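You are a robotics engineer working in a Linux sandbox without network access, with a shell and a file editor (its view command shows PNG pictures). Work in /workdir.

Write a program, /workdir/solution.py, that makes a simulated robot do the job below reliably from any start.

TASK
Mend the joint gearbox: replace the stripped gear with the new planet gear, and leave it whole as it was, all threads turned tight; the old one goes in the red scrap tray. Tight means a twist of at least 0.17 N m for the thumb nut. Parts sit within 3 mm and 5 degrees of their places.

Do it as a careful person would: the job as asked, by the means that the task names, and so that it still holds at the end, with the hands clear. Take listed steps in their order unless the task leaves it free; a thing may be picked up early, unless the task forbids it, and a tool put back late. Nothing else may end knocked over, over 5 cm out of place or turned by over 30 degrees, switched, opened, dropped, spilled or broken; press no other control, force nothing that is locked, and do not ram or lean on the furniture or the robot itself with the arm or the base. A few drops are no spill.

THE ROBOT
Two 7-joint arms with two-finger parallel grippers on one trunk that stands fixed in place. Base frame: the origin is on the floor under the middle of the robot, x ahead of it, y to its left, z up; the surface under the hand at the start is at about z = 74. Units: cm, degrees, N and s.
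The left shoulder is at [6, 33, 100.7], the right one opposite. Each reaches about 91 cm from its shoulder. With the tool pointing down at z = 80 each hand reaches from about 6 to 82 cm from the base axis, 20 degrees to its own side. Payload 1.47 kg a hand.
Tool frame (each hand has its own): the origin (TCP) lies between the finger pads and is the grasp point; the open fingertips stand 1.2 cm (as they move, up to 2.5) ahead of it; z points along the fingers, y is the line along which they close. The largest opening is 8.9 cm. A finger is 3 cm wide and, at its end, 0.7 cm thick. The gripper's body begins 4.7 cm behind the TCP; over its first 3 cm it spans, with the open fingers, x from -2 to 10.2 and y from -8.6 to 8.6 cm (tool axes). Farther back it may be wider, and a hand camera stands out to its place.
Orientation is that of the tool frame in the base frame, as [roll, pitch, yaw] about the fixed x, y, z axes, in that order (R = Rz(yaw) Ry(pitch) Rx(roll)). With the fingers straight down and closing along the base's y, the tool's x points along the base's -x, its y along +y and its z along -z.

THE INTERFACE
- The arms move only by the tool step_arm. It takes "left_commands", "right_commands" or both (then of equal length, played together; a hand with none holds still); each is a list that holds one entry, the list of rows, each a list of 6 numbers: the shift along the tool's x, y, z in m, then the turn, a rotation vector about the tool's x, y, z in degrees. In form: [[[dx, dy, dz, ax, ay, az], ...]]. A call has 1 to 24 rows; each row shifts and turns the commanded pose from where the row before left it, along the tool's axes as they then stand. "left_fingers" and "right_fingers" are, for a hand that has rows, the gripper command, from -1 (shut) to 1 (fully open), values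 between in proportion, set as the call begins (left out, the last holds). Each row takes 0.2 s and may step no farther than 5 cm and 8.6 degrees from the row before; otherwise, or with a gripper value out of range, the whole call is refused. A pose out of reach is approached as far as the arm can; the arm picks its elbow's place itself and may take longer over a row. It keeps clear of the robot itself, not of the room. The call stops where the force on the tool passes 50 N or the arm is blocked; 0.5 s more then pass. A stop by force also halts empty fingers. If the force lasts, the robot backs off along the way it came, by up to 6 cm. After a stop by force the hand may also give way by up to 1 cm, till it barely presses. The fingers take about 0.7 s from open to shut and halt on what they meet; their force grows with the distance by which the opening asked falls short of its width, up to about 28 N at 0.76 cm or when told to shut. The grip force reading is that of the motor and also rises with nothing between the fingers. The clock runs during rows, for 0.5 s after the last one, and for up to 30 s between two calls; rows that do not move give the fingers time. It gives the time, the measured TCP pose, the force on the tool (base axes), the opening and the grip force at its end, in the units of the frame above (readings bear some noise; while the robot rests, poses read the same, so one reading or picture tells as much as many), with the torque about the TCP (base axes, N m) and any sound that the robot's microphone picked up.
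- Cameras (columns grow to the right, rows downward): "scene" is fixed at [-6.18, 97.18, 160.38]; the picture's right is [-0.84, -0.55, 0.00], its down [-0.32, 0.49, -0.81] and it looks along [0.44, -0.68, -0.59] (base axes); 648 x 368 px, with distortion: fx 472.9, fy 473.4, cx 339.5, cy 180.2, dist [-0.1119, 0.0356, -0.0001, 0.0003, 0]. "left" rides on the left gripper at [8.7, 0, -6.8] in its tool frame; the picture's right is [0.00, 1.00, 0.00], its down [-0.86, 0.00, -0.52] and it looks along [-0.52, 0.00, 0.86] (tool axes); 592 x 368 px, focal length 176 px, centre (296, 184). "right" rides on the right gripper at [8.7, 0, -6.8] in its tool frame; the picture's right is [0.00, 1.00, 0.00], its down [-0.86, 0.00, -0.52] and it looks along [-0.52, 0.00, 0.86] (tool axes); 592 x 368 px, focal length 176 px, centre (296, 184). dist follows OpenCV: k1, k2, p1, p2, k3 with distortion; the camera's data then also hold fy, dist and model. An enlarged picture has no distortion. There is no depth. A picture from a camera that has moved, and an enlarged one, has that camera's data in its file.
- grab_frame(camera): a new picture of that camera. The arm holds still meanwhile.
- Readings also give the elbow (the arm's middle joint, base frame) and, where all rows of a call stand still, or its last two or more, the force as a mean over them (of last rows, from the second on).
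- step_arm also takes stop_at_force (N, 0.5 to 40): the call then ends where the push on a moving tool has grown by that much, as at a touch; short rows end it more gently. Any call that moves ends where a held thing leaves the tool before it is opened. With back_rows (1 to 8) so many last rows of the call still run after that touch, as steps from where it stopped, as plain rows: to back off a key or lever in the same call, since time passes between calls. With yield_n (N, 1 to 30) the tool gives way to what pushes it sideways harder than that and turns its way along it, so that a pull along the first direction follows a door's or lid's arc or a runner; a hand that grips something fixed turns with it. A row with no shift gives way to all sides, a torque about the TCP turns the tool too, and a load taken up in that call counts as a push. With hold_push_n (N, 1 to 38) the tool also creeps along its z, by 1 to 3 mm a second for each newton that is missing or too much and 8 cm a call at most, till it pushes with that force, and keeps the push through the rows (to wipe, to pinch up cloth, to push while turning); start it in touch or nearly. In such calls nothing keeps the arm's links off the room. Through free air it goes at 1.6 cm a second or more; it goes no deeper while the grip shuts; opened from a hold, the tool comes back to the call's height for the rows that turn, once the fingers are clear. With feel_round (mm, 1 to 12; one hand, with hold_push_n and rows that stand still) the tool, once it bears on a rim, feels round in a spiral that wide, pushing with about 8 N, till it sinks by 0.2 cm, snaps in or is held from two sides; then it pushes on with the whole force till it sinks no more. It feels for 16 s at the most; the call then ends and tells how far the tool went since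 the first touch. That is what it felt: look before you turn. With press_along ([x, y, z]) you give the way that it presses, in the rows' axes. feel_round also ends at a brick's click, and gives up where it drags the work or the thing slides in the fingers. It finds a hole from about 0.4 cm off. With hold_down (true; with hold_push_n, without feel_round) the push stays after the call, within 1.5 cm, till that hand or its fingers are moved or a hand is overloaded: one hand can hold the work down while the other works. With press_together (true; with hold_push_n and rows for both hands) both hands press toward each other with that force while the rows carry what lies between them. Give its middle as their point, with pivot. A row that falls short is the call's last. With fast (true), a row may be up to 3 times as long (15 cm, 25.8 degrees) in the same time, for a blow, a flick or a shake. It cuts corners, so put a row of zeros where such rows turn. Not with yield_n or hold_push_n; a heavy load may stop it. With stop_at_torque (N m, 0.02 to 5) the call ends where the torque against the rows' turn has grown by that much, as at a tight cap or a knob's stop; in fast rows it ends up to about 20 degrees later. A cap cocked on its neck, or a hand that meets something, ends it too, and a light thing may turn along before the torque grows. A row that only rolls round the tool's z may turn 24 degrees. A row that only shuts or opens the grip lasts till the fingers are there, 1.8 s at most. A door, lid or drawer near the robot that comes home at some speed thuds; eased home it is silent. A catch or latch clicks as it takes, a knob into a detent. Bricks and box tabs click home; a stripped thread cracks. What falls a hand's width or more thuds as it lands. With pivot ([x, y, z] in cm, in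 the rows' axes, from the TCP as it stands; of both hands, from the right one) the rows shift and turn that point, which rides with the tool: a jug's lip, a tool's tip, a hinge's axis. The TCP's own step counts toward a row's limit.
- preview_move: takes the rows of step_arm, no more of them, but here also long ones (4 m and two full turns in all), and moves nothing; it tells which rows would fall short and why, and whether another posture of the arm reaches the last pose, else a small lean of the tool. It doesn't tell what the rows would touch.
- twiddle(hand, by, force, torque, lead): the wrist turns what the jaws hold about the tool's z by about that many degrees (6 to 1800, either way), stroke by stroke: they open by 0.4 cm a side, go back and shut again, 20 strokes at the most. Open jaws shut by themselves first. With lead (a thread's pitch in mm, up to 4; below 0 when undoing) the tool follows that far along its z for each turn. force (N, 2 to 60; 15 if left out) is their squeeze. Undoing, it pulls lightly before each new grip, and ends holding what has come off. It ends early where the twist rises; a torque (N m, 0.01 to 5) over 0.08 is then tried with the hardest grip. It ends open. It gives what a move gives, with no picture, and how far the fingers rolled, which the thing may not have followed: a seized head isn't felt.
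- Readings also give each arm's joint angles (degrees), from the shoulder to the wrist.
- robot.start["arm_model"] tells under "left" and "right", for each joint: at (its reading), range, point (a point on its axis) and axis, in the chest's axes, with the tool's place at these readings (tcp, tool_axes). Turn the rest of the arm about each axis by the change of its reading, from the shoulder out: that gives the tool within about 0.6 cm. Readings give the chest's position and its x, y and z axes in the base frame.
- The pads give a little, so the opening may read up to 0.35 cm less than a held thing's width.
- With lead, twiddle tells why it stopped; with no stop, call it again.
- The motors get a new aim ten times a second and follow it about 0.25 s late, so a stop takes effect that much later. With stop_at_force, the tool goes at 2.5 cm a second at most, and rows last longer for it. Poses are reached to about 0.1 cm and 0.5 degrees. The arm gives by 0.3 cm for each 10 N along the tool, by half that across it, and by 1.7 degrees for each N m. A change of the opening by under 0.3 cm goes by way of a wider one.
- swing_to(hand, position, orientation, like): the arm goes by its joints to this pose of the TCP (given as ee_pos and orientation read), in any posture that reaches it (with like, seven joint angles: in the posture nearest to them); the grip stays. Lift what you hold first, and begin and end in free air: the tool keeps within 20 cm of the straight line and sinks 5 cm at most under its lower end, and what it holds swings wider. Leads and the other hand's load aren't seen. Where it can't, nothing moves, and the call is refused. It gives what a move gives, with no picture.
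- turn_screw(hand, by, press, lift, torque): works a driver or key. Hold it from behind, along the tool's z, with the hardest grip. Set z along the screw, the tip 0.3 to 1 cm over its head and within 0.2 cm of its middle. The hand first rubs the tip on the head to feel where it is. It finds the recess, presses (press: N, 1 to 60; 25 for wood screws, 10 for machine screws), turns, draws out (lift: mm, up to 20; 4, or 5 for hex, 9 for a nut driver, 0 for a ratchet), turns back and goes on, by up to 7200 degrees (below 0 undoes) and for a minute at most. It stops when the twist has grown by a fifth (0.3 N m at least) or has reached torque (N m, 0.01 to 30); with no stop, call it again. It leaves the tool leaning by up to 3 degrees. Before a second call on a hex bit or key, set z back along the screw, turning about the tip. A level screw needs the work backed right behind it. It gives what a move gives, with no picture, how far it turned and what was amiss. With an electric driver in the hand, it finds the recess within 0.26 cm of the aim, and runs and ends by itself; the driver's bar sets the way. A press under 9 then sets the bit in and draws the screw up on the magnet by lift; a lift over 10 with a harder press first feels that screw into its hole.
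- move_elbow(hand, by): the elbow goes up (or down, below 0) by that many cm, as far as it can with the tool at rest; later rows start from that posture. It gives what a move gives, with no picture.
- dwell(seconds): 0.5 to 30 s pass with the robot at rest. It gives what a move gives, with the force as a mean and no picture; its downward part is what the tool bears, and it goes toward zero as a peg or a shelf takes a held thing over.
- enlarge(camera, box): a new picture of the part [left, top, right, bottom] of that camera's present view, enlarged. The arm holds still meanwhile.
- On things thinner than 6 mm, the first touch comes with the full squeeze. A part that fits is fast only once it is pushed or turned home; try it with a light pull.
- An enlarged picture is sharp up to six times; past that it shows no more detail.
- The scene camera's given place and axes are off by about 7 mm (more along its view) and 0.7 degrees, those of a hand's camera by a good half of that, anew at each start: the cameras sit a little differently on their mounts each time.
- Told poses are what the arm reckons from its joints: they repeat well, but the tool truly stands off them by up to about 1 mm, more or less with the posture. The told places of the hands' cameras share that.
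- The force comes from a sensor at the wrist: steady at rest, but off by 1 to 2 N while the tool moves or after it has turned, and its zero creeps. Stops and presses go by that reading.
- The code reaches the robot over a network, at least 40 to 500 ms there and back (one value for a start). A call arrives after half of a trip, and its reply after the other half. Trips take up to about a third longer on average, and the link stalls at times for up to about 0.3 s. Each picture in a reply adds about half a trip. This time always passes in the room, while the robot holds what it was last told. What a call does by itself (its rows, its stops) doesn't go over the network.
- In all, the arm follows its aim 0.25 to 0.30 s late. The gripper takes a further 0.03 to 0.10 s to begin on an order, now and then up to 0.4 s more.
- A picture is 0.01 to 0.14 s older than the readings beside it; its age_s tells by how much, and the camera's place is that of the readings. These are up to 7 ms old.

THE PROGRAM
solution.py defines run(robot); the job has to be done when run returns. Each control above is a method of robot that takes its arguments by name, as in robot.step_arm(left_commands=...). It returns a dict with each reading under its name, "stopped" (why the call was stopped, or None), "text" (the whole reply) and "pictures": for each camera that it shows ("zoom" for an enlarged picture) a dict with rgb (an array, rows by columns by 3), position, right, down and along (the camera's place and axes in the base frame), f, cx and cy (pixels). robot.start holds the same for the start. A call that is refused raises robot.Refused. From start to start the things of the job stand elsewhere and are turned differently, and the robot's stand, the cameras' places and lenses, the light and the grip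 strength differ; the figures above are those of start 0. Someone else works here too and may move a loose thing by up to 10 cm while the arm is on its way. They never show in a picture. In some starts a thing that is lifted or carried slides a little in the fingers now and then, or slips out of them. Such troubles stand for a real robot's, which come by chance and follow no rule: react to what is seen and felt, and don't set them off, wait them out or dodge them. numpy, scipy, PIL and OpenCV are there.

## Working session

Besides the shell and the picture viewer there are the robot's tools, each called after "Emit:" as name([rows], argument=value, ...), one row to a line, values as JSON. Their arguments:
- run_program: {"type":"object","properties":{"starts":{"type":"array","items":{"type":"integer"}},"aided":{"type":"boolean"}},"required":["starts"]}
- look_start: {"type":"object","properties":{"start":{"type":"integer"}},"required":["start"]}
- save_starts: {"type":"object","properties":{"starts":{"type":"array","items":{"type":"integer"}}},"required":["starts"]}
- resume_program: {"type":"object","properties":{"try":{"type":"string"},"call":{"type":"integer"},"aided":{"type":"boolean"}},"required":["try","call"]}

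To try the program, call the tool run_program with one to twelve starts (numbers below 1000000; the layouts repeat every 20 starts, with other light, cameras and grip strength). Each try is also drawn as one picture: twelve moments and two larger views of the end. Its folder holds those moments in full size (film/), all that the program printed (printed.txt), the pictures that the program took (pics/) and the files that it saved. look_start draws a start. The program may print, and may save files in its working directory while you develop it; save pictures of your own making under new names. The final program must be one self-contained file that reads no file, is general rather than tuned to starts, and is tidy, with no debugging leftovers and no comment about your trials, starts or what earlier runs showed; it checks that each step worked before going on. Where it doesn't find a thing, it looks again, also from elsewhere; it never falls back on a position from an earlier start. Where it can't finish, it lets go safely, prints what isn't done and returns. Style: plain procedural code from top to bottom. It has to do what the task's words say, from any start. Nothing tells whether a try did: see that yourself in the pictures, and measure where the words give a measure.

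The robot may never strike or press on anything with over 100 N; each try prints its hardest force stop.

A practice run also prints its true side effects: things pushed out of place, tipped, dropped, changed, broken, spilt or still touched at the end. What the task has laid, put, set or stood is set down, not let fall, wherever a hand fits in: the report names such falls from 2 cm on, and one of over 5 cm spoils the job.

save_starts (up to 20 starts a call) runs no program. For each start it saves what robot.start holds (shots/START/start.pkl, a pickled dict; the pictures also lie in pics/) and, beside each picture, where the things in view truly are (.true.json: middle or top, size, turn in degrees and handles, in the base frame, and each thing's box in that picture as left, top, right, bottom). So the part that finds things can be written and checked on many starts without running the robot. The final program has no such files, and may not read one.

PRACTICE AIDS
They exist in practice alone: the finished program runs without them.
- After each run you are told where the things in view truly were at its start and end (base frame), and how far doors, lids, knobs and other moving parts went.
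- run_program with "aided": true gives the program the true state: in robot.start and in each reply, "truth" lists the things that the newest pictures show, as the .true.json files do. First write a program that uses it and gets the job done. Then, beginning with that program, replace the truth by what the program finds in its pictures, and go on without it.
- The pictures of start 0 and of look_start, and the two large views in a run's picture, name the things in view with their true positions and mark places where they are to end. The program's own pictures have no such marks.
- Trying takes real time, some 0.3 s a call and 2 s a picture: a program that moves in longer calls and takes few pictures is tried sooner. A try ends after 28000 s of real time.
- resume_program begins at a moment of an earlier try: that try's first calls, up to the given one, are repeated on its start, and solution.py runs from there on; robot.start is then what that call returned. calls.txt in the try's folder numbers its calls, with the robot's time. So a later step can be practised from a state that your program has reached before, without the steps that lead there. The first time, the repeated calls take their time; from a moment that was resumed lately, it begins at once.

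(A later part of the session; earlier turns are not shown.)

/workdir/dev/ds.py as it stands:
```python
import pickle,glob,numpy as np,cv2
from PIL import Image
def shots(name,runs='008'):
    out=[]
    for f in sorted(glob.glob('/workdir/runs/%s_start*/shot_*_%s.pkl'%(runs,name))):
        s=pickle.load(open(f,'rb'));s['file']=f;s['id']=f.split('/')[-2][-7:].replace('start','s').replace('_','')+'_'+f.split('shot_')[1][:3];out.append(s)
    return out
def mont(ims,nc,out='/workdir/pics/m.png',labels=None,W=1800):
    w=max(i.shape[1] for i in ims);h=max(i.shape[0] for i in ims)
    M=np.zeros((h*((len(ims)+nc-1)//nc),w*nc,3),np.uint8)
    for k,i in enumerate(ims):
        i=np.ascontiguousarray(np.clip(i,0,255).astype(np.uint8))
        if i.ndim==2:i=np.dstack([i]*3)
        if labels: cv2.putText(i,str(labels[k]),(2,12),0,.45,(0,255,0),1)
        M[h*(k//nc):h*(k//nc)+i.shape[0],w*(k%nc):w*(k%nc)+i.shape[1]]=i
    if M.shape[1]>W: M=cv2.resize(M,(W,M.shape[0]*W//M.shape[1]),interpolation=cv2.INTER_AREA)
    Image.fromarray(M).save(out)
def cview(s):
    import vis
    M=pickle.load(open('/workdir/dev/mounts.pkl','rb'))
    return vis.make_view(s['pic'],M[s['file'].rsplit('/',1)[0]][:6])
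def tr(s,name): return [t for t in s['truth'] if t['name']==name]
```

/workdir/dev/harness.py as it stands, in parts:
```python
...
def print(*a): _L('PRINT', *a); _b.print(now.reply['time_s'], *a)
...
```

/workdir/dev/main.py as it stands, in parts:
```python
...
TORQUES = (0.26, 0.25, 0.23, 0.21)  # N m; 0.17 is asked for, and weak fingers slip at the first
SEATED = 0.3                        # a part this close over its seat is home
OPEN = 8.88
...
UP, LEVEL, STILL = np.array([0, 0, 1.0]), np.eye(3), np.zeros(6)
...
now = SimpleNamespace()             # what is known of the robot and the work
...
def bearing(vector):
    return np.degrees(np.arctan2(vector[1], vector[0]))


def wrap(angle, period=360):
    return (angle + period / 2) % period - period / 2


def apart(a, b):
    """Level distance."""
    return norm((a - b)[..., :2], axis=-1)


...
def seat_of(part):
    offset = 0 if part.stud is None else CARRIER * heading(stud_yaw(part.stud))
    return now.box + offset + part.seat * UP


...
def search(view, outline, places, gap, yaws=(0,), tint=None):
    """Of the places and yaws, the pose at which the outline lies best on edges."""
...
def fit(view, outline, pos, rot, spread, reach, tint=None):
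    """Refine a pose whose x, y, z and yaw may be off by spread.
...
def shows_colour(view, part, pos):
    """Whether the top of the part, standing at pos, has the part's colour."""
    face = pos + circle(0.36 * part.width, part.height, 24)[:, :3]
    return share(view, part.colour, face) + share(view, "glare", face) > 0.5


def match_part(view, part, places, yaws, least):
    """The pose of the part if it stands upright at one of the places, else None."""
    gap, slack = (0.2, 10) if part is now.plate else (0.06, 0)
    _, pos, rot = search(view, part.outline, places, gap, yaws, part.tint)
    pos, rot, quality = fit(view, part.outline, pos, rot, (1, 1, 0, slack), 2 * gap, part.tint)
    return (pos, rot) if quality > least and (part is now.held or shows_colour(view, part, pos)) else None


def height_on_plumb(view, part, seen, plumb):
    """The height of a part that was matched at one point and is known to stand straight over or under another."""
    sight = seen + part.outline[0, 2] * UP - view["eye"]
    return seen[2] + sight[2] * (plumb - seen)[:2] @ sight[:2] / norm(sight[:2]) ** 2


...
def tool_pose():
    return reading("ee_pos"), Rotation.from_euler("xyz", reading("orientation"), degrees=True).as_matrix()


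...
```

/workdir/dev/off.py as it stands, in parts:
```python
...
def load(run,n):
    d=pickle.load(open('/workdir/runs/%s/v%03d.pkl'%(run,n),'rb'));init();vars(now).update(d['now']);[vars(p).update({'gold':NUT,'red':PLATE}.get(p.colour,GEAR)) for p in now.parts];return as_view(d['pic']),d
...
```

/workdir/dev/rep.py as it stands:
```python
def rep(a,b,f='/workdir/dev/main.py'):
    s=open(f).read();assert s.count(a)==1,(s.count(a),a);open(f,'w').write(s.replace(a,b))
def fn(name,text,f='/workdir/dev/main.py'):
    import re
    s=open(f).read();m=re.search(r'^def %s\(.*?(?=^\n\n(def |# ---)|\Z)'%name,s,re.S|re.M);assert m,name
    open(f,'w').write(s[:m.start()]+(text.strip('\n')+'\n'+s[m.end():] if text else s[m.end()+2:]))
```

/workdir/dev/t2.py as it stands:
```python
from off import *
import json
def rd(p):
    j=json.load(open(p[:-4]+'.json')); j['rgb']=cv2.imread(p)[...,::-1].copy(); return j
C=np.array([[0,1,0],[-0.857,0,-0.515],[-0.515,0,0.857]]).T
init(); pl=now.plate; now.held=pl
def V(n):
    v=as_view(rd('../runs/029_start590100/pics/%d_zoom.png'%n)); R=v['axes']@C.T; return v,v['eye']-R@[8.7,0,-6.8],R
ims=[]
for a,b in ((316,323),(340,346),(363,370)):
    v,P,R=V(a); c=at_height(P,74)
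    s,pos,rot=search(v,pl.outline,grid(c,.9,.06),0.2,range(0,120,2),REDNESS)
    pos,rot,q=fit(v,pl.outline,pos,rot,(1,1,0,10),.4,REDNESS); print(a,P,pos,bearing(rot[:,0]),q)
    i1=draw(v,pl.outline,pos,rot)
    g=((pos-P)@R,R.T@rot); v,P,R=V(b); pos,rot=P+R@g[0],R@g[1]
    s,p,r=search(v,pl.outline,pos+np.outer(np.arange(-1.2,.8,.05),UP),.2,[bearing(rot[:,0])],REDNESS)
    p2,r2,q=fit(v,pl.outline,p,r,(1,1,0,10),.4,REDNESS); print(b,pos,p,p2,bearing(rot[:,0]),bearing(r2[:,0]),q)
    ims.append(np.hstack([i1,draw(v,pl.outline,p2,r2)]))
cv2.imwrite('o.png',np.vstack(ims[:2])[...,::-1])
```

View /workdir/dev/o.png

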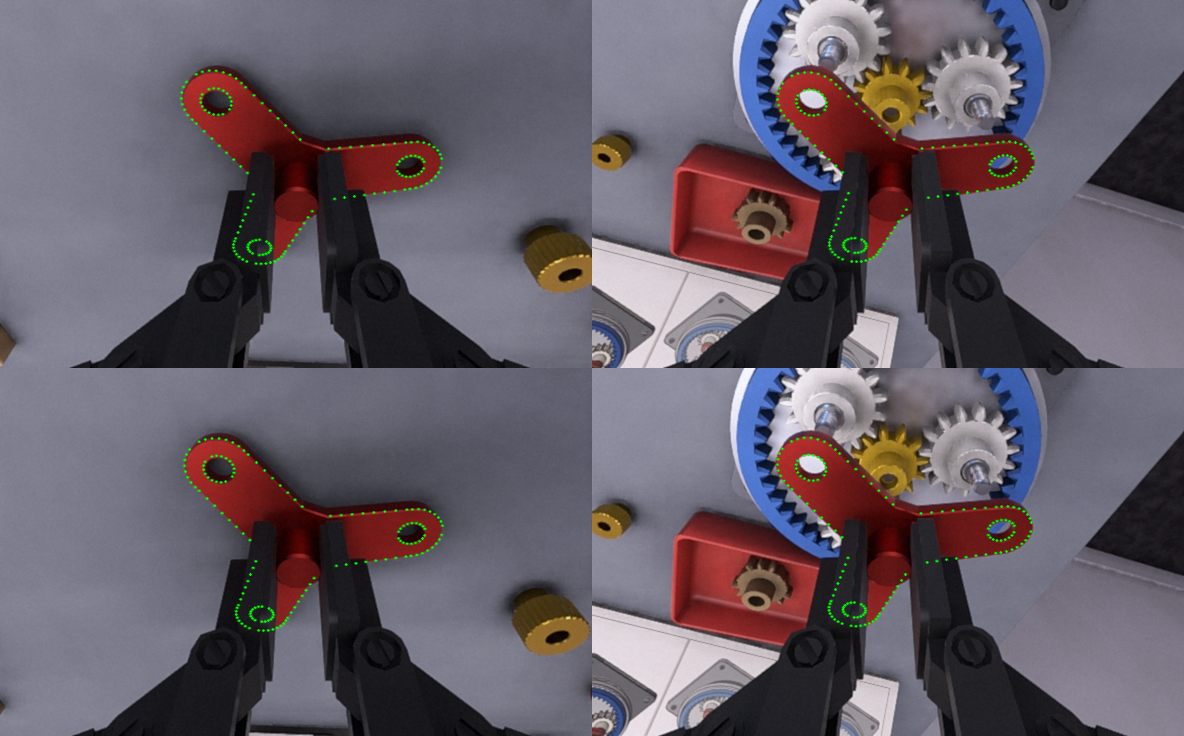

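```bash
cd /workdir/dev; cat > e.py <<'E'
from rep import *
rep('''    pos, rot, quality = fit(view, part.outline, pos, rot, (1, 1, 0, slack), 2 * gap, part.tint)
''','''    spread = (1, 1, min(np.ptp(places[..., 2]), gap), slack)
    pos, rot, quality = fit(view, part.outline, pos, rot, spread, 2 * gap, part.tint)
''')
E
python3 e.py; sed -i 's/p2,r2,q=fit(v,pl.outline,p,r,(1,1,0,10)/p2,r2,q=fit(v,pl.outline,p,r,(1,1,0.2,10)/' t2.py; python3 t2.py
cat > t.py <<'E'
from off import *
import glob,os
from multiprocessing import Pool
def one(run):
    out=[]
    for p in sorted(glob.glob(run+'/v*.pkl')):
        try: v,d=load(os.path.basename(run),int(p[-7:-4]))
        except Exception: continue
        st=d['stack']
        if st[-1:]==['measure_grip'] and 'fetch' not in st:
            part=now.held; c=part.pos; places=c+np.outer(np.arange(-1.2,.8,.05),UP); yaw=bearing(part.rot[:,0])
        elif st[-1:]==['over_seat']:
            P=tool_pose()[0]; cands=[q for q in now.parts if q.pos is not None and apart(seat_of(q),P)<1 and apart(q.pos,P)<1]
            if not cands: continue
            part=max(cands,key=lambda q:q.seat); c=seat_of(part); places=c+np.outer(np.arange(-.2,2,.05),UP); yaw=now.box_yaw
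        else: continue
        gap,slack=(0.2,10) if part.colour=='red' else (.06,0)
        _,pos,rot=search(v,part.outline,places,gap,[yaw],part.tint); r=[]
        for z in (0,gap):
            p2,r2,q=fit(v,part.outline,pos,rot,(1,1,z,slack),2*gap,part.tint); r+=[q,height_on_plumb(v,part,p2,c)-c[2],apart(p2,c),wrap(bearing(r2[:,0])-yaw)]
        out.append(((part.colour,st[-1],st[-2]),r))
    return out
runs=[r for r in glob.glob('../runs/0*') if int(r[8:11])>=14 and glob.glob(r+'/v001.pkl')]
R=sum(Pool(6).map(one,runs),[])
for k in sorted({k for k,_ in R}):
    a=np.array([r for kk,r in R if kk==k]); print(k,len(a)); print('   min',a.min(0),'\n   med',np.median(a,0),'\n   max',a.max(0))
E
OMP_NUM_THREADS=1 python3 t.py
```

```text
316 [ 47.59 -10.12  77.36] [ 47.63 -10.1   74.  ] 98.00360407932088 0.5333333333333333
323 [38.19 16.81 84.67] [38.19 16.81 84.47] [38.28 16.84 84.55] 118.44534993605323 118.69467733247808 0.58
340 [48.   -9.52 77.43] [47.99 -9.5  74.  ] 98.29382255171474 0.5866666666666667
346 [38.19 16.88 84.61] [38.19 16.88 84.41] [38.24 16.91 84.52] 117.96108375417231 118.11970300851415 0.6
363 [47.41 -9.56 77.32] [47.46 -9.61 74.  ] 97.80365667719526 0.6866666666666666
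370 [38.17 16.79 84.67] [38.17 16.79 84.67] [38.14 16.8  84.64] 118.31497467042504 118.20505299299388 0.8133333333333334
('brown', 'over_seat', 'scrap') 22
   min [ 0.6  -0.13  0.    0.    0.6  -0.13  0.01  0.  ] 
   med [ 0.76 -0.01  0.03  0.    0.76 -0.01  0.04  0.  ] 
   max [0.83 0.11 0.08 0.   0.85 0.11 0.24 0.  ]
('cream', 'measure_grip', 'height_left') 25
   min [ 0.62 -0.07  0.    0.    0.7  -0.07  0.01  0.  ] 
   med [ 0.75 -0.01  0.03  0.    0.78 -0.01  0.06  0.  ] 
   max [0.95 0.16 0.06 0.   0.93 0.14 0.26 0.  ]
('cream', 'measure_grip', 'put_on') 21
   min [ 0.74 -0.04  0.    0.    0.79 -0.02  0.02  0.  ] 
   med [0.83 0.03 0.04 0.   0.85 0.03 0.09 0.  ] 
   max [0.94 0.14 0.07 0.   0.92 0.12 0.16 0.  ]
('cream', 'over_seat', 'put_on') 22
   min [ 0.34 -0.1   0.01  0.    0.28 -0.09  0.01  0.  ] 
   med [ 0.8  -0.04  0.04  0.    0.83 -0.03  0.08  0.  ] 
   max [0.86 0.96 0.08 0.   0.92 1.   0.29 0.  ]
('gold', 'measure_grip', 'put_on') 66
   min [ 0.78 -0.71  0.    0.    0.87 -0.71  0.02  0.  ] 
   med [0.91 0.01 0.05 0.   0.97 0.01 0.09 0.  ] 
   max [1.   0.38 0.16 0.   1.   0.39 0.29 0.  ]
('gold', 'over_seat', 'put_on') 66
   min [ 0.84 -0.02  0.    0.    0.92 -0.02  0.02  0.  ] 
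   med [0.94 0.07 0.04 0.   1.   0.07 0.09 0.  ] 
   max [1.   0.2  0.11 0.   1.   0.18 0.16 0.  ]
('gold', 'over_seat', 'take_off') 118
   min [ 0.82 -0.09  0.    0.    0.84 -0.08  0.01  0.  ] 
   med [0.92 0.03 0.04 0.   0.97 0.03 0.08 0.  ] 
   max [1.   0.12 0.08 0.   1.   0.12 0.17 0.  ]
('red', 'measure_grip', 'height_left') 22
   min [ 0.32 -0.1   0.01 -1.01  0.43 -0.09  0.01 -1.04] 
   med [ 0.58 -0.01  0.04  0.01  0.61 -0.01  0.04  0.04] 
   max [0.68 0.1  0.12 0.31 0.74 0.1  0.1  0.51]
('red', 'measure_grip', 'put_on') 22
   min [ 0.42 -0.7   0.   -3.53  0.57 -0.69  0.01 -3.5 ] 
   med [ 0.67  0.    0.03 -0.09  0.7   0.01  0.04 -0.08] 
   max [0.81 0.08 0.1  0.38 0.82 0.09 0.08 0.25]
('red', 'over_seat', 'put_on') 21
   min [ 0.71  0.01  0.   -0.4   0.73  0.02  0.   -0.44] 
   med [0.84 0.1  0.03 0.1  0.85 0.1  0.04 0.1 ] 
   max [0.9  0.25 0.09 0.56 0.89 0.24 0.09 0.55]
('red', 'over_seat', 'take_off') 30
   min [ 0.36 -0.15  0.   -0.13  0.46 -0.15  0.   -1.69] 
   med [0.8  0.05 0.03 0.   0.82 0.05 0.05 0.02] 
   max [0.86 1.1  0.29 0.19 0.87 1.14 0.67 0.24]
```

```bash
cd /workdir/dev; cat > e.py <<'E'
from rep import *
fn('match_part','''
def match_part(view, part, places, yaws, least):
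    """The pose of the part if it stands upright at one of the places, else None."""
    gap, spread = 0.06, (1, 1, 0, 0)
    if part is now.plate:                               # it is sought coarsely, so its height and yaw are refined too
        gap, spread = 0.2, (1, 1, min(np.ptp(places[..., 2]), 0.2), 10)
    _, pos, rot = search(view, part.outline, places, gap, yaws, part.tint)
    pos, rot, quality = fit(view, part.outline, pos, rot, spread, 2 * gap, part.tint)
    return (pos, rot) if quality > least and (part is now.held or shows_colour(view, part, pos)) else None
''')
E
python3 e.py; diff main.py main_028.py; awk 'length>120' main.py
sed -i 's/out.append(((part.colour,st\[-1\],st\[-2\]),r))/out.append(((part.colour,st[-1],st[-2]),r,p,[(t["centre"],t["tilt"]) for t in d["truth"] if t["name"]=="keeper plate"]))/; /^for k in sorted/,$d' t.py
cat >> t.py <<'E'
for c in ('red','gold'):
    L=sorted((x for x in R if x[0]==(c,'over_seat','put_on')),key=lambda x:-x[1][5])
    print(np.array([x[1][5] for x in L[:22]]))
    for x in L[:3]: print(x[2],np.array(x[1][4:]),x[3])
E
OMP_NUM_THREADS=1 python3 t.py
```

```text
363,365c363
<     gap, spread = 0.06, (1, 1, 0, 0)
<     if part is now.plate:                               # it is sought coarsely, so its height and yaw are refined too
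<         gap, spread = 0.2, (1, 1, min(np.ptp(places[..., 2]), 0.2), 10)
---
>     gap, slack = (0.2, 10) if part is now.plate else (0.06, 0)
367c365
<     pos, rot, quality = fit(view, part.outline, pos, rot, spread, 2 * gap, part.tint)
---
>     pos, rot, quality = fit(view, part.outline, pos, rot, (1, 1, 0, slack), 2 * gap, part.tint)
[0.24 0.2  0.18 0.18 0.13 0.13 0.12 0.11 0.11 0.1  0.1  0.1  0.07 0.06 0.06 0.05 0.05 0.05 0.04 0.04 0.02]
../runs/015_start53/v063.pkl [ 0.85  0.24  0.09 -0.07] [([45.7, -10.6, 81.9], 0)]
../runs/015_start33/v061.pkl [0.83 0.2  0.04 0.1 ] [([45.8, -10.5, 81.9], 0)]
../runs/015_start18/v066.pkl [0.86 0.18 0.09 0.22] [([54.9, -6.8, 81.9], 0)]
[0.18 0.17 0.15 0.15 0.14 0.13 0.12 0.12 0.12 0.12 0.11 0.11 0.11 0.1  0.1  0.1  0.1  0.1  0.1  0.1  0.1  0.09]
../runs/015_start15/v076.pkl [0.94 0.18 0.08 0.  ] [([56.7, 6.1, 81.9], 0)]
../runs/015_start15/v060.pkl [1.   0.17 0.13 0.  ] [([56.7, 6.0, 81.9], 0)]
../runs/026_start53/v104.pkl [0.95 0.15 0.05 0.  ] [([45.7, -10.6, 81.9], 0)]
```

```bash
cd /workdir/dev; python3 - <<'E'
from rep import *
rep("SEATED = 0.3                        # a part this close over its seat is home","SEATED = 0.35                       # a part that is seen this close over its seat is home")
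E
awk 'length>120' main.py; python3 -c "import main"; cp main.py main_030.py; cp main.py ../solution.py
```

```text
(no output)
```

Emit:
run_program(starts=[660420,218361,935702,47983,503244,781565,356106,892727,164448,629089,278530,415971])

```text
start 660420: the program ran to its end; ended at 940 s after 451 calls; force stops 0; side effects: none; picture: runs/030_start660420/film.png
truly, at the start (base frame, cm): joint motor middle [38.3, 16.9, 78.2], turned -92.0 degrees; ring gear middle [38.3, 16.9, 78.9], turned -2.0 degrees; sun gear middle [38.3, 16.9, 79.6], turned -92.0 degrees; planet gear middle [42.3, 16.7, 79.6], turned -2.0 degrees; planet gear middle [43.9, 1.0, 75.3], turned 56.0 degrees; planet gear middle [36.1, 13.4, 79.6], turned -122.0 degrees; keeper plate middle [39.3, 16.8, 81.9], turned -92.0 degrees; thumb nut middle [42.3, 16.7, 82.4], turned -92.0 degrees; thumb nut middle [36.4, 20.4, 82.4], turned -92.0 degrees; thumb nut middle [36.1, 13.4, 82.4], turned -92.0 degrees; stripped gear middle [36.4, 20.4, 79.6], turned 118.0 degrees; red scrap tray top [54.1, 11.7, 74.4], turned 91.0 degrees; scrap tray middle [54.1, 11.7, 75.5], turned 91.0 degrees; gearbox leaflet middle [73.2, 6.0, 87.3], turned -94.0 degrees
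truly, at the end (base frame, cm): joint motor middle [38.2, 17.0, 78.2], turned -92.0 degrees; ring gear middle [38.2, 17.0, 78.9], turned -2.0 degrees; sun gear middle [38.2, 16.9, 79.6], turned -90.0 degrees; planet gear middle [42.3, 16.8, 79.6], turned -2.0 degrees; planet gear middle [36.3, 20.6, 79.6], turned 91.0 degrees; planet gear middle [36.0, 13.5, 79.6], turned -122.0 degrees; keeper plate middle [39.2, 16.8, 81.9], turned -92.0 degrees; thumb nut middle [42.2, 16.8, 82.5], turned 30.0 degrees; thumb nut middle [36.3, 20.5, 82.5], turned 104.0 degrees; thumb nut middle [36.0, 13.5, 82.5], turned 79.0 degrees; stripped gear middle [54.1, 11.7, 75.7], turned 95.0 degrees; red scrap tray top [54.1, 11.7, 74.4], turned 91.0 degrees; red plug middle [33.2, -26.9, 74.7], turned 0.0 degrees; black plug middle [27.0, -26.9, 74.6], turned 0.0 degrees; orange plug middle [39.4, -26.9, 74.7], turned 0.0 degrees
The gearbox is mended.

start 218361: the program ran to its end; ended at 1008 s after 427 calls; force stops 0; side effects: none; picture: runs/030_start218361/film.png
truly, at the start (base frame, cm): joint motor middle [36.5, -3.5, 78.2], turned -81.0 degrees; ring gear middle [36.5, -3.5, 78.9], turned 9.0 degrees; sun gear middle [36.5, -3.5, 79.6], turned -81.0 degrees; planet gear middle [40.5, -2.9, 79.6], turned 9.0 degrees; planet gear middle [50.7, -22.8, 75.3], turned -2.0 degrees; planet gear middle [35.0, -7.3, 79.6], turned -111.0 degrees; keeper plate middle [37.5, -3.3, 81.9], turned -81.0 degrees; thumb nut middle [40.5, -2.9, 82.4], turned -81.0 degrees; thumb nut middle [34.0, -0.3, 82.4], turned -81.0 degrees; thumb nut middle [35.0, -7.3, 82.4], turned -81.0 degrees; stripped gear middle [34.0, -0.4, 79.6], turned 129.0 degrees; red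 scrap tray top [46.5, 15.5, 74.4], turned -90.0 degrees; scrap tray middle [46.5, 15.5, 75.5], turned -90.0 degrees; orange plug middle [39.4, -36.9, 74.7], turned 0.0 degrees; red plug middle [33.2, -36.9, 74.7], turned 0.0 degrees; black plug middle [27.0, -36.9, 74.6], turned 0.0 degrees
truly, at the end (base frame, cm): joint motor middle [36.5, -3.5, 78.2], turned -82.0 degrees; ring gear middle [36.5, -3.5, 78.9], turned 9.0 degrees; sun gear middle [36.5, -3.5, 79.6], turned -81.0 degrees; planet gear middle [40.5, -2.9, 79.6], turned 9.0 degrees; planet gear middle [33.9, -0.3, 79.6], turned 33.0 degrees; planet gear middle [35.0, -7.3, 79.6], turned -111.0 degrees; keeper plate middle [37.5, -3.3, 81.9], turned -82.0 degrees; thumb nut middle [40.5, -2.9, 82.5], turned -83.0 degrees; thumb nut middle [33.9, -0.3, 82.5], turned -101.0 degrees; thumb nut middle [35.0, -7.3, 82.5], turned -126.0 degrees; stripped gear middle [46.4, 15.3, 75.7], turned 128.0 degrees; red scrap tray top [46.5, 15.5, 74.4], turned -90.0 degrees; red plug middle [33.2, -36.9, 74.7], turned 0.0 degrees; black plug middle [27.0, -36.9, 74.6], turned 0.0 degrees; orange plug middle [39.4, -36.9, 74.7], turned 0.0 degrees
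The gearbox is mended.

start 935702: the program ran to its end; ended at 1048 s after 471 calls; force stops 0; side effects: none; picture: runs/030_start935702/film.png
truly, at the start (base frame, cm): joint motor middle [44.7, 2.2, 78.2], turned -107.0 degrees; ring gear middle [44.7, 2.2, 78.9], turned -17.0 degrees; sun gear middle [44.7, 2.2, 79.6], turned -107.0 degrees; planet gear middle [48.6, 1.0, 79.6], turned -17.0 degrees; planet gear middle [27.3, -10.0, 75.3], turned -16.0 degrees; planet gear middle [41.7, -0.5, 79.6], turned -137.0 degrees; keeper plate middle [45.7, 1.9, 81.9], turned -107.0 degrees; thumb nut middle [48.5, 1.0, 82.4], turned -107.0 degrees; thumb nut middle [43.8, 6.2, 82.4], turned -107.0 degrees; thumb nut middle [41.7, -0.5, 82.4], turned -107.0 degrees; stripped gear middle [43.8, 6.1, 79.6], turned 103.0 degrees; red scrap tray top [46.5, 20.5, 74.4], turned -90.0 degrees; scrap tray middle [46.5, 20.5, 75.5], turned -90.0 degrees; orange plug middle [39.4, -31.9, 74.7], turned 0.0 degrees; red plug middle [33.2, -31.9, 74.7], turned 0.0 degrees; black plug middle [27.0, -31.9, 74.6], turned 0.0 degrees
truly, at the end (base frame, cm): joint motor middle [44.6, 2.2, 78.2], turned -107.0 degrees; ring gear middle [44.6, 2.2, 78.9], turned -17.0 degrees; sun gear middle [44.6, 2.2, 79.6], turned -107.0 degrees; planet gear middle [48.5, 1.0, 79.6], turned -17.0 degrees; planet gear middle [43.7, 6.1, 79.6], turned -65.0 degrees; planet gear middle [41.6, -0.6, 79.6], turned -137.0 degrees; keeper plate middle [45.6, 1.9, 81.9], turned -107.0 degrees; thumb nut middle [48.5, 1.0, 82.4], turned 100.0 degrees; thumb nut middle [43.7, 6.1, 82.4], turned 138.0 degrees; thumb nut middle [41.6, -0.6, 82.4], turned 153.0 degrees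; stripped gear middle [46.3, 20.5, 75.7], turned 133.0 degrees; red scrap tray top [46.5, 20.5, 74.4], turned -90.0 degrees; red plug middle [33.2, -31.9, 74.7], turned 0.0 degrees; black plug middle [27.0, -31.9, 74.6], turned 0.0 degrees; orange plug middle [39.4, -31.9, 74.7], turned 0.0 degrees
The gearbox is mended.

start 47983: the program ran to its end; ended at 1094 s after 458 calls; force stops 0; side effects: none; picture: runs/030_start47983/film.png
truly, at the start (base frame, cm): joint motor middle [50.2, -4.7, 78.2], turned -62.0 degrees; ring gear middle [50.2, -4.7, 78.9], turned 28.0 degrees; sun gear middle [50.2, -4.7, 79.6], turned -62.0 degrees; planet gear middle [53.8, -2.7, 79.6], turned 28.0 degrees; planet gear middle [48.7, -26.9, 75.3], turned 119.0 degrees; planet gear middle [50.1, -8.7, 79.6], turned -92.0 degrees; keeper plate middle [51.1, -4.2, 81.9], turned -62.0 degrees; thumb nut middle [53.8, -2.8, 82.4], turned -62.0 degrees; thumb nut middle [46.7, -2.5, 82.4], turned -62.0 degrees; thumb nut middle [50.1, -8.7, 82.4], turned -62.0 degrees; stripped gear middle [46.8, -2.6, 79.6], turned 148.0 degrees; red scrap tray top [51.5, 15.5, 74.4], turned -90.0 degrees; scrap tray middle [51.5, 15.5, 75.5], turned -90.0 degrees; red plug middle [38.2, -36.9, 74.7], turned 0.0 degrees; black plug middle [32.0, -36.9, 74.6], turned 0.0 degrees; orange plug middle [44.4, -36.9, 74.7], turned 0.0 degrees
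truly, at the end (base frame, cm): joint motor middle [50.1, -4.7, 78.2], turned -62.0 degrees; ring gear middle [50.1, -4.7, 78.9], turned 28.0 degrees; sun gear middle [50.1, -4.7, 79.6], turned -62.0 degrees; planet gear middle [53.7, -2.8, 79.6], turned 28.0 degrees; planet gear middle [46.7, -2.5, 79.6], turned 125.0 degrees; planet gear middle [50.0, -8.8, 79.6], turned -92.0 degrees; keeper plate middle [51.1, -4.2, 81.9], turned -62.0 degrees; thumb nut middle [53.7, -2.8, 82.5], turned 28.0 degrees; thumb nut middle [46.7, -2.6, 82.5], turned -94.0 degrees; thumb nut middle [50.0, -8.7, 82.4], turned -179.0 degrees; stripped gear middle [51.5, 15.6, 75.7], turned 178.0 degrees; red scrap tray top [51.5, 15.5, 74.4], turned -90.0 degrees; black plug middle [32.0, -36.9, 74.6], turned 0.0 degrees; red plug middle [38.2, -36.9, 74.7], turned 0.0 degrees; orange plug middle [44.4, -36.9, 74.7], turned 0.0 degrees
The gearbox is mended.

start 503244: the program ran to its end; ended at 1028 s after 477 calls; force stops 0; side effects: none; picture: runs/030_start503244/film.png
truly, at the start (base frame, cm): joint motor middle [41.2, -14.7, 78.2], turned -106.0 degrees; ring gear middle [41.2, -14.7, 78.9], turned -16.0 degrees; sun gear middle [41.2, -14.7, 79.6], turned -106.0 degrees; planet gear middle [45.1, -15.8, 79.6], turned -16.0 degrees; planet gear middle [56.3, -7.3, 75.3], turned -73.0 degrees; planet gear middle [38.2, -17.5, 79.6], turned -136.0 degrees; keeper plate middle [42.2, -15.0, 81.9], turned -106.0 degrees; thumb nut middle [45.1, -15.8, 82.4], turned -106.0 degrees; thumb nut middle [40.2, -10.8, 82.4], turned -106.0 degrees; thumb nut middle [38.3, -17.5, 82.4], turned -106.0 degrees; stripped gear middle [40.2, -10.9, 79.6],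 turned 104.0 degrees; red scrap tray top [56.5, 10.5, 74.4], turned -90.0 degrees; scrap tray middle [56.5, 10.5, 75.5], turned -90.0 degrees; red plug middle [43.2, -41.9, 74.7], turned 0.0 degrees; black plug middle [37.0, -41.9, 74.6], turned 0.0 degrees; orange plug middle [49.4, -41.9, 74.7], turned 0.0 degrees
truly, at the end (base frame, cm): joint motor middle [41.1, -14.8, 78.2], turned -106.0 degrees; ring gear middle [41.1, -14.8, 78.9], turned -16.0 degrees; sun gear middle [41.1, -14.8, 79.6], turned -106.0 degrees; planet gear middle [45.0, -15.9, 79.6], turned -16.0 degrees; planet gear middle [40.2, -10.8, 79.6], turned -64.0 degrees; planet gear middle [38.2, -17.6, 79.6], turned -136.0 degrees; keeper plate middle [42.1, -15.1, 81.9], turned -106.0 degrees; thumb nut middle [45.0, -15.9, 82.5], turned 169.0 degrees; thumb nut middle [40.1, -10.9, 82.4], turned 127.0 degrees; thumb nut middle [38.2, -17.6, 82.4], turned 92.0 degrees; stripped gear middle [56.6, 10.5, 75.7], turned 134.0 degrees; red scrap tray top [56.5, 10.5, 74.4], turned -90.0 degrees; black plug middle [37.0, -41.9, 74.6], turned 0.0 degrees; red plug middle [43.2, -41.9, 74.7], turned 0.0 degrees; orange plug middle [49.4, -41.9, 74.7], turned 0.0 degrees
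Trying to put on the first thumb nut: the fingers did not close on the first thumb nut.
The gearbox is mended.

start 781565: the program ran to its end; ended at 955 s after 452 calls; force stops 0; side effects: none; picture: runs/030_start781565/film.png
truly, at the start (base frame, cm): joint motor middle [50.7, -9.2, 78.2], turned -80.0 degrees; ring gear middle [50.7, -9.2, 78.9], turned 10.0 degrees; sun gear middle [50.7, -9.2, 79.6], turned -80.0 degrees; planet gear middle [54.7, -8.5, 79.6], turned 10.0 degrees; planet gear middle [40.5, -28.1, 75.3], turned 144.0 degrees; planet gear middle [49.3, -13.0, 79.6], turned -110.0 degrees; keeper plate middle [51.8, -9.0, 81.9], turned -80.0 degrees; thumb nut middle [54.7, -8.5, 82.4], turned -80.0 degrees; thumb nut middle [48.1, -6.1, 82.4], turned -80.0 degrees; thumb nut middle [49.3, -13.0, 82.4], turned -80.0 degrees; stripped gear middle [48.2, -6.1, 79.6], turned 130.0 degrees; red scrap tray top [56.5, 10.5, 74.4], turned -90.0 degrees; scrap tray middle [56.5, 10.5, 75.5], turned -90.0 degrees; red plug middle [43.2, -41.9, 74.7], turned 0.0 degrees; black plug middle [37.0, -41.9, 74.6], turned 0.0 degrees; orange plug middle [49.4, -41.9, 74.7], turned 0.0 degrees
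truly, at the end (base frame, cm): joint motor middle [50.7, -9.2, 78.2], turned -80.0 degrees; ring gear middle [50.7, -9.2, 78.9], turned 10.0 degrees; sun gear middle [50.7, -9.2, 79.6], turned -80.0 degrees; planet gear middle [54.7, -8.5, 79.6], turned 10.0 degrees; planet gear middle [48.1, -6.1, 79.6], turned 178.0 degrees; planet gear middle [49.3, -13.0, 79.6], turned -110.0 degrees; keeper plate middle [51.8, -9.1, 81.9], turned -81.0 degrees; thumb nut middle [54.7, -8.5, 82.5], turned -123.0 degrees; thumb nut middle [48.1, -6.1, 82.5], turned -27.0 degrees; thumb nut middle [49.3, -13.0, 82.4], turned 156.0 degrees; stripped gear middle [56.6, 10.5, 75.7], turned 130.0 degrees; red scrap tray top [56.5, 10.5, 74.4], turned -90.0 degrees; black plug middle [37.0, -41.9, 74.6], turned 0.0 degrees; red plug middle [43.2, -41.9, 74.7], turned 0.0 degrees; orange plug middle [49.4, -41.9, 74.7], turned 0.0 degrees
The gearbox is mended.

start 356106: the program ran to its end; ended at 1074 s after 453 calls; force stops 0; side effects: none; picture: runs/030_start356106/film.png
truly, at the start (base frame, cm): joint motor middle [55.9, -11.6, 78.2], turned -86.0 degrees; ring gear middle [55.9, -11.6, 78.9], turned 4.0 degrees; sun gear middle [55.9, -11.6, 79.6], turned -86.0 degrees; planet gear middle [60.0, -11.3, 79.6], turned 4.0 degrees; planet gear middle [56.8, -29.7, 75.3], turned 124.0 degrees; planet gear middle [54.2, -15.3, 79.6], turned -116.0 degrees; keeper plate middle [57.0, -11.5, 81.9], turned -86.0 degrees; thumb nut middle [60.0, -11.3, 82.4], turned -86.0 degrees; thumb nut middle [53.6, -8.3, 82.4], turned -86.0 degrees; thumb nut middle [54.2, -15.3, 82.4], turned -86.0 degrees; stripped gear middle [53.7, -8.3, 79.6], turned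 124.0 degrees; red scrap tray top [61.5, 10.5, 74.4], turned -90.0 degrees; scrap tray middle [61.5, 10.5, 75.5], turned -90.0 degrees; black plug middle [42.0, -41.9, 74.6], turned 0.0 degrees; red plug middle [48.2, -41.9, 74.7], turned 0.0 degrees; orange plug middle [54.4, -41.9, 74.7], turned 0.0 degrees
truly, at the end (base frame, cm): joint motor middle [55.9, -11.6, 78.2], turned -86.0 degrees; ring gear middle [55.9, -11.6, 78.9], turned 4.0 degrees; sun gear middle [55.9, -11.6, 79.6], turned -86.0 degrees; planet gear middle [59.9, -11.3, 79.6], turned 4.0 degrees; planet gear middle [53.5, -8.3, 79.6], turned 149.0 degrees; planet gear middle [54.1, -15.3, 79.6], turned -116.0 degrees; keeper plate middle [56.8, -11.5, 81.9], turned -86.0 degrees; thumb nut middle [59.9, -11.3, 82.5], turned -143.0 degrees; thumb nut middle [53.6, -8.3, 82.5], turned 6.0 degrees; thumb nut middle [54.1, -15.3, 82.5], turned -100.0 degrees; stripped gear middle [61.5, 10.6, 75.7], turned 154.0 degrees; red scrap tray top [61.5, 10.5, 74.4], turned -90.0 degrees; black plug middle [42.0, -41.9, 74.6], turned 0.0 degrees; red plug middle [48.2, -41.9, 74.7], turned 0.0 degrees; orange plug middle [54.4, -41.9, 74.7], turned 0.0 degrees
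The gearbox is mended.

start 892727: the program ran to its end; ended at 1083 s after 428 calls; force stops 0; side effects: none; picture: runs/030_start892727/film.png
truly, at the start (base frame, cm): joint motor middle [36.7, -10.0, 78.2], turned -132.0 degrees; ring gear middle [36.7, -10.0, 78.9], turned -42.0 degrees; sun gear middle [36.7, -10.0, 79.6], turned -132.0 degrees; planet gear middle [39.7, -12.7, 79.6], turned -42.0 degrees; planet gear middle [60.1, -15.6, 75.3], turned -107.0 degrees; planet gear middle [32.8, -11.3, 79.6], turned -162.0 degrees; keeper plate middle [37.5, -10.7, 81.9], turned -132.0 degrees; thumb nut middle [39.7, -12.7, 82.4], turned -132.0 degrees; thumb nut middle [37.6, -6.1, 82.4], turned -132.0 degrees; thumb nut middle [32.9, -11.3, 82.4], turned -132.0 degrees; stripped gear middle [37.6, -6.1, 79.6], turned 78.0 degrees; red scrap tray top [46.5, 10.5, 74.4], turned -90.0 degrees; orange plug middle [39.4, -41.9, 74.7], turned 0.0 degrees; scrap tray middle [46.5, 10.5, 75.5], turned -90.0 degrees; red plug middle [33.2, -41.9, 74.7], turned 0.0 degrees; black plug middle [27.0, -41.9, 74.6], turned 0.0 degrees
truly, at the end (base frame, cm): joint motor middle [36.6, -10.1, 78.2], turned -132.0 degrees; ring gear middle [36.6, -10.1, 78.9], turned -42.0 degrees; sun gear middle [36.6, -10.1, 79.6], turned -132.0 degrees; planet gear middle [39.7, -12.8, 79.6], turned -42.0 degrees; planet gear middle [37.5, -6.1, 79.6], turned -162.0 degrees; planet gear middle [32.8, -11.3, 79.6], turned -162.0 degrees; keeper plate middle [37.5, -10.8, 81.9], turned -132.0 degrees; thumb nut middle [39.6, -12.8, 82.5], turned -178.0 degrees; thumb nut middle [37.5, -6.1, 82.5], turned -168.0 degrees; thumb nut middle [32.8,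 -11.4, 82.5], turned -98.0 degrees; stripped gear middle [46.5, 10.6, 75.7], turned 78.0 degrees; red scrap tray top [46.5, 10.5, 74.4], turned -90.0 degrees; red plug middle [33.2, -41.9, 74.7], turned 0.0 degrees; black plug middle [27.0, -41.9, 74.6], turned 0.0 degrees; orange plug middle [39.4, -41.9, 74.7], turned 0.0 degrees
The gearbox is mended.

start 164448: the program ran to its end; ended at 935 s after 426 calls; force stops 0; side effects: none; picture: runs/030_start164448/film.png
truly, at the start (base frame, cm): joint motor middle [51.6, -14.5, 78.2], turned -98.0 degrees; ring gear middle [51.6, -14.5, 78.9], turned -8.0 degrees; sun gear middle [51.6, -14.5, 79.6], turned -98.0 degrees; planet gear middle [55.6, -15.1, 79.6], turned -8.0 degrees; planet gear middle [32.8, -19.3, 75.3], turned 140.0 degrees; planet gear middle [49.1, -17.8, 79.6], turned -128.0 degrees; keeper plate middle [52.6, -14.7, 81.9], turned -98.0 degrees; thumb nut middle [55.6, -15.1, 82.4], turned -98.0 degrees; thumb nut middle [50.0, -10.8, 82.4], turned -98.0 degrees; thumb nut middle [49.1, -17.7, 82.4], turned -98.0 degrees; stripped gear middle [50.1, -10.9, 79.6], turned 112.0 degrees; red scrap tray top [31.4, -4.9, 74.4], turned -44.0 degrees; scrap tray middle [31.4, -4.9, 75.5], turned -44.0 degrees; gearbox leaflet middle [73.9, -6.3, 87.3], turned -92.0 degrees; orange plug middle [39.4, -41.9, 74.7], turned 0.0 degrees; red plug middle [33.2, -41.9, 74.7], turned 0.0 degrees
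truly, at the end (base frame, cm): joint motor middle [51.6, -14.5, 78.2], turned -98.0 degrees; ring gear middle [51.6, -14.5, 78.9], turned -8.0 degrees; sun gear middle [51.5, -14.5, 79.6], turned -98.0 degrees; planet gear middle [55.6, -15.1, 79.6], turned -8.0 degrees; planet gear middle [50.0, -10.7, 79.6], turned 137.0 degrees; planet gear middle [49.1, -17.8, 79.6], turned -128.0 degrees; keeper plate middle [52.6, -14.6, 81.9], turned -98.0 degrees; thumb nut middle [55.6, -15.1, 82.5], turned -92.0 degrees; thumb nut middle [50.0, -10.8, 82.5], turned -47.0 degrees; thumb nut middle [49.1, -17.7, 82.5], turned -124.0 degrees; stripped gear middle [31.5, -4.9, 75.7], turned 142.0 degrees; red scrap tray top [31.4, -4.9, 74.4], turned -44.0 degrees; red plug middle [33.2, -41.9, 74.7], turned 0.0 degrees; black plug middle [27.0, -41.9, 74.6], turned 0.0 degrees; orange plug middle [39.4, -41.9, 74.7], turned 0.0 degrees
Trying to take off the second thumb nut: the second thumb nut slipped out of the fingers.
The gearbox is mended.

start 629089: the program ran to its end; ended at 986 s after 445 calls; force stops 0; side effects: none; picture: runs/030_start629089/film.png
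truly, at the start (base frame, cm): joint motor middle [30.1, -5.6, 78.2], turned -84.0 degrees; ring gear middle [30.1, -5.6, 78.9], turned 6.0 degrees; sun gear middle [30.1, -5.6, 79.6], turned -84.0 degrees; planet gear middle [34.1, -5.2, 79.6], turned 6.0 degrees; planet gear middle [50.8, -8.2, 75.3], turned -137.0 degrees; planet gear middle [28.5, -9.4, 79.6], turned -114.0 degrees; keeper plate middle [31.1, -5.5, 81.9], turned -84.0 degrees; thumb nut middle [34.1, -5.2, 82.4], turned -84.0 degrees; thumb nut middle [27.7, -2.4, 82.4], turned -84.0 degrees; thumb nut middle [28.5, -9.4, 82.4], turned -84.0 degrees; stripped gear middle [27.7, -2.4, 79.6], turned 126.0 degrees; red scrap tray top [46.5, 5.5, 74.4], turned -90.0 degrees; scrap tray middle [46.5, 5.5, 75.5], turned -90.0 degrees; gearbox leaflet middle [72.4, -11.2, 87.3], turned -78.0 degrees; orange plug middle [39.4, -46.9, 74.7], turned 0.0 degrees; red plug middle [33.2, -46.9, 74.7], turned 0.0 degrees
truly, at the end (base frame, cm): joint motor middle [30.1, -5.7, 78.2], turned -84.0 degrees; ring gear middle [30.1, -5.7, 78.9], turned 6.0 degrees; sun gear middle [30.1, -5.7, 79.6], turned -84.0 degrees; planet gear middle [34.1, -5.3, 79.6], turned 6.0 degrees; planet gear middle [27.7, -2.5, 79.6], turned -138.0 degrees; planet gear middle [28.4, -9.4, 79.6], turned -114.0 degrees; keeper plate middle [31.1, -5.6, 81.9], turned -84.0 degrees; thumb nut middle [34.1, -5.3, 82.4], turned 121.0 degrees; thumb nut middle [27.7, -2.5, 82.4], turned 125.0 degrees; thumb nut middle [28.5, -9.4, 82.4], turned 121.0 degrees; stripped gear middle [46.4, 5.5, 75.7], turned 126.0 degrees; red scrap tray top [46.5, 5.5, 74.4], turned -90.0 degrees; red plug middle [33.2, -46.9, 74.7], turned 0.0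 degrees; black plug middle [27.0, -46.9, 74.6], turned 0.0 degrees; orange plug middle [39.4, -46.9, 74.7], turned 0.0 degrees
Trying to put on the keeper plate: the keeper plate slipped out of the fingers.
The gearbox is mended.

start 278530: the program ran to its end; ended at 1158 s after 467 calls; force stops 0; side effects: none; picture: runs/030_start278530/film.png
truly, at the start (base frame, cm): joint motor middle [38.2, -15.3, 78.2], turned -64.0 degrees; ring gear middle [38.2, -15.3, 78.9], turned 26.0 degrees; sun gear middle [38.2, -15.3, 79.6], turned -64.0 degrees; planet gear middle [41.8, -13.5, 79.6], turned 26.0 degrees; planet gear middle [56.0, -24.7, 75.3], turned -120.0 degrees; planet gear middle [37.9, -19.4, 79.6], turned -94.0 degrees; keeper plate middle [39.1, -14.9, 81.9], turned -64.0 degrees; thumb nut middle [41.8, -13.5, 82.4], turned -64.0 degrees; thumb nut middle [34.8, -13.1, 82.4], turned -64.0 degrees; thumb nut middle [37.9, -19.4, 82.4], turned -64.0 degrees; stripped gear middle [34.9, -13.1, 79.6], turned 146.0 degrees; red scrap tray top [51.5, 5.5, 74.4], turned -90.0 degrees; red plug middle [38.2, -46.9, 74.7], turned 0.0 degrees; orange plug middle [44.4, -46.9, 74.7], turned 0.0 degrees; black plug middle [32.0, -46.9, 74.6], turned 0.0 degrees; scrap tray middle [51.5, 5.5, 75.5], turned -90.0 degrees
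truly, at the end (base frame, cm): joint motor middle [38.1, -15.3, 78.2], turned -64.0 degrees; ring gear middle [38.1, -15.3, 78.9], turned 26.0 degrees; sun gear middle [38.1, -15.3, 79.6], turned -64.0 degrees; planet gear middle [41.8, -13.5, 79.6], turned 26.0 degrees; planet gear middle [34.8, -13.1, 79.6], turned -118.0 degrees; planet gear middle [37.9, -19.4, 79.6], turned -94.0 degrees; keeper plate middle [39.0, -14.9, 81.9], turned -64.0 degrees; thumb nut middle [41.8, -13.5, 82.5], turned -171.0 degrees; thumb nut middle [34.8, -13.0, 82.5], turned 155.0 degrees; thumb nut middle [37.8, -19.3, 82.5], turned -90.0 degrees; stripped gear middle [51.6, 5.5, 75.7], turned 146.0 degrees; red scrap tray top [51.5, 5.5, 74.4], turned -90.0 degrees; black plug middle [32.0, -46.9, 74.6], turned 0.0 degrees; red plug middle [38.2, -46.9, 74.7], turned 0.0 degrees; orange plug middle [44.4, -46.9, 74.7], turned 0.0 degrees
Trying to put on the first thumb nut: the fingers did not close on the first thumb nut.
Trying to put on the third thumb nut: the third thumb nut did not meet its stud.
The gearbox is mended.

start 415971: the program ran to its end; ended at 1172 s after 456 calls; force stops 0; side effects: none; picture: runs/030_start415971/film.png
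truly, at the start (base frame, cm): joint motor middle [45.0, 5.6, 78.2], turned -90.0 degrees; ring gear middle [45.0, 5.6, 78.9], turned 0.0 degrees; sun gear middle [45.0, 5.6, 79.6], turned -90.0 degrees; planet gear middle [49.0, 5.6, 79.6], turned 0.0 degrees; planet gear middle [60.3, 0.7, 75.3], turned -162.0 degrees; planet gear middle [43.0, 2.0, 79.6], turned -120.0 degrees; keeper plate middle [46.0, 5.6, 81.9], turned -90.0 degrees; thumb nut middle [49.0, 5.6, 82.4], turned -90.0 degrees; thumb nut middle [42.9, 9.1, 82.4], turned -90.0 degrees; thumb nut middle [43.0, 2.0, 82.4], turned -90.0 degrees; stripped gear middle [42.9, 9.0, 79.6], turned 120.0 degrees; red scrap tray top [51.5, 25.5, 74.4], turned -90.0 degrees; scrap tray middle [51.5, 25.5, 75.5], turned -90.0 degrees; orange plug middle [44.4, -26.9, 74.7], turned 0.0 degrees; red plug middle [38.2, -26.9, 74.7], turned 0.0 degrees; black plug middle [32.0, -26.9, 74.6], turned 0.0 degrees
truly, at the end (base frame, cm): joint motor middle [44.9, 5.4, 78.2], turned -90.0 degrees; ring gear middle [44.9, 5.4, 78.9], turned 0.0 degrees; sun gear middle [44.9, 5.4, 79.6], turned -90.0 degrees; planet gear middle [48.9, 5.5, 79.6], turned 0.0 degrees; planet gear middle [42.8, 8.9, 79.6], turned -47.0 degrees; planet gear middle [42.9, 1.9, 79.6], turned -120.0 degrees; keeper plate middle [45.9, 5.4, 81.9], turned -90.0 degrees; thumb nut middle [48.9, 5.4, 82.5], turned 8.0 degrees; thumb nut middle [42.8, 8.9, 82.5], turned -16.0 degrees; thumb nut middle [42.9, 1.9, 82.5], turned -41.0 degrees; stripped gear middle [51.6, 25.4, 75.7], turned 152.0 degrees; red scrap tray top [51.5, 25.5, 74.4], turned -90.0 degrees; black plug middle [32.0, -26.9, 74.6], turned 0.0 degrees; red plug middle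 [38.2, -26.9, 74.7], turned 0.0 degrees; orange plug middle [44.4, -26.9, 74.7], turned 0.0 degrees
The gearbox is mended.
```

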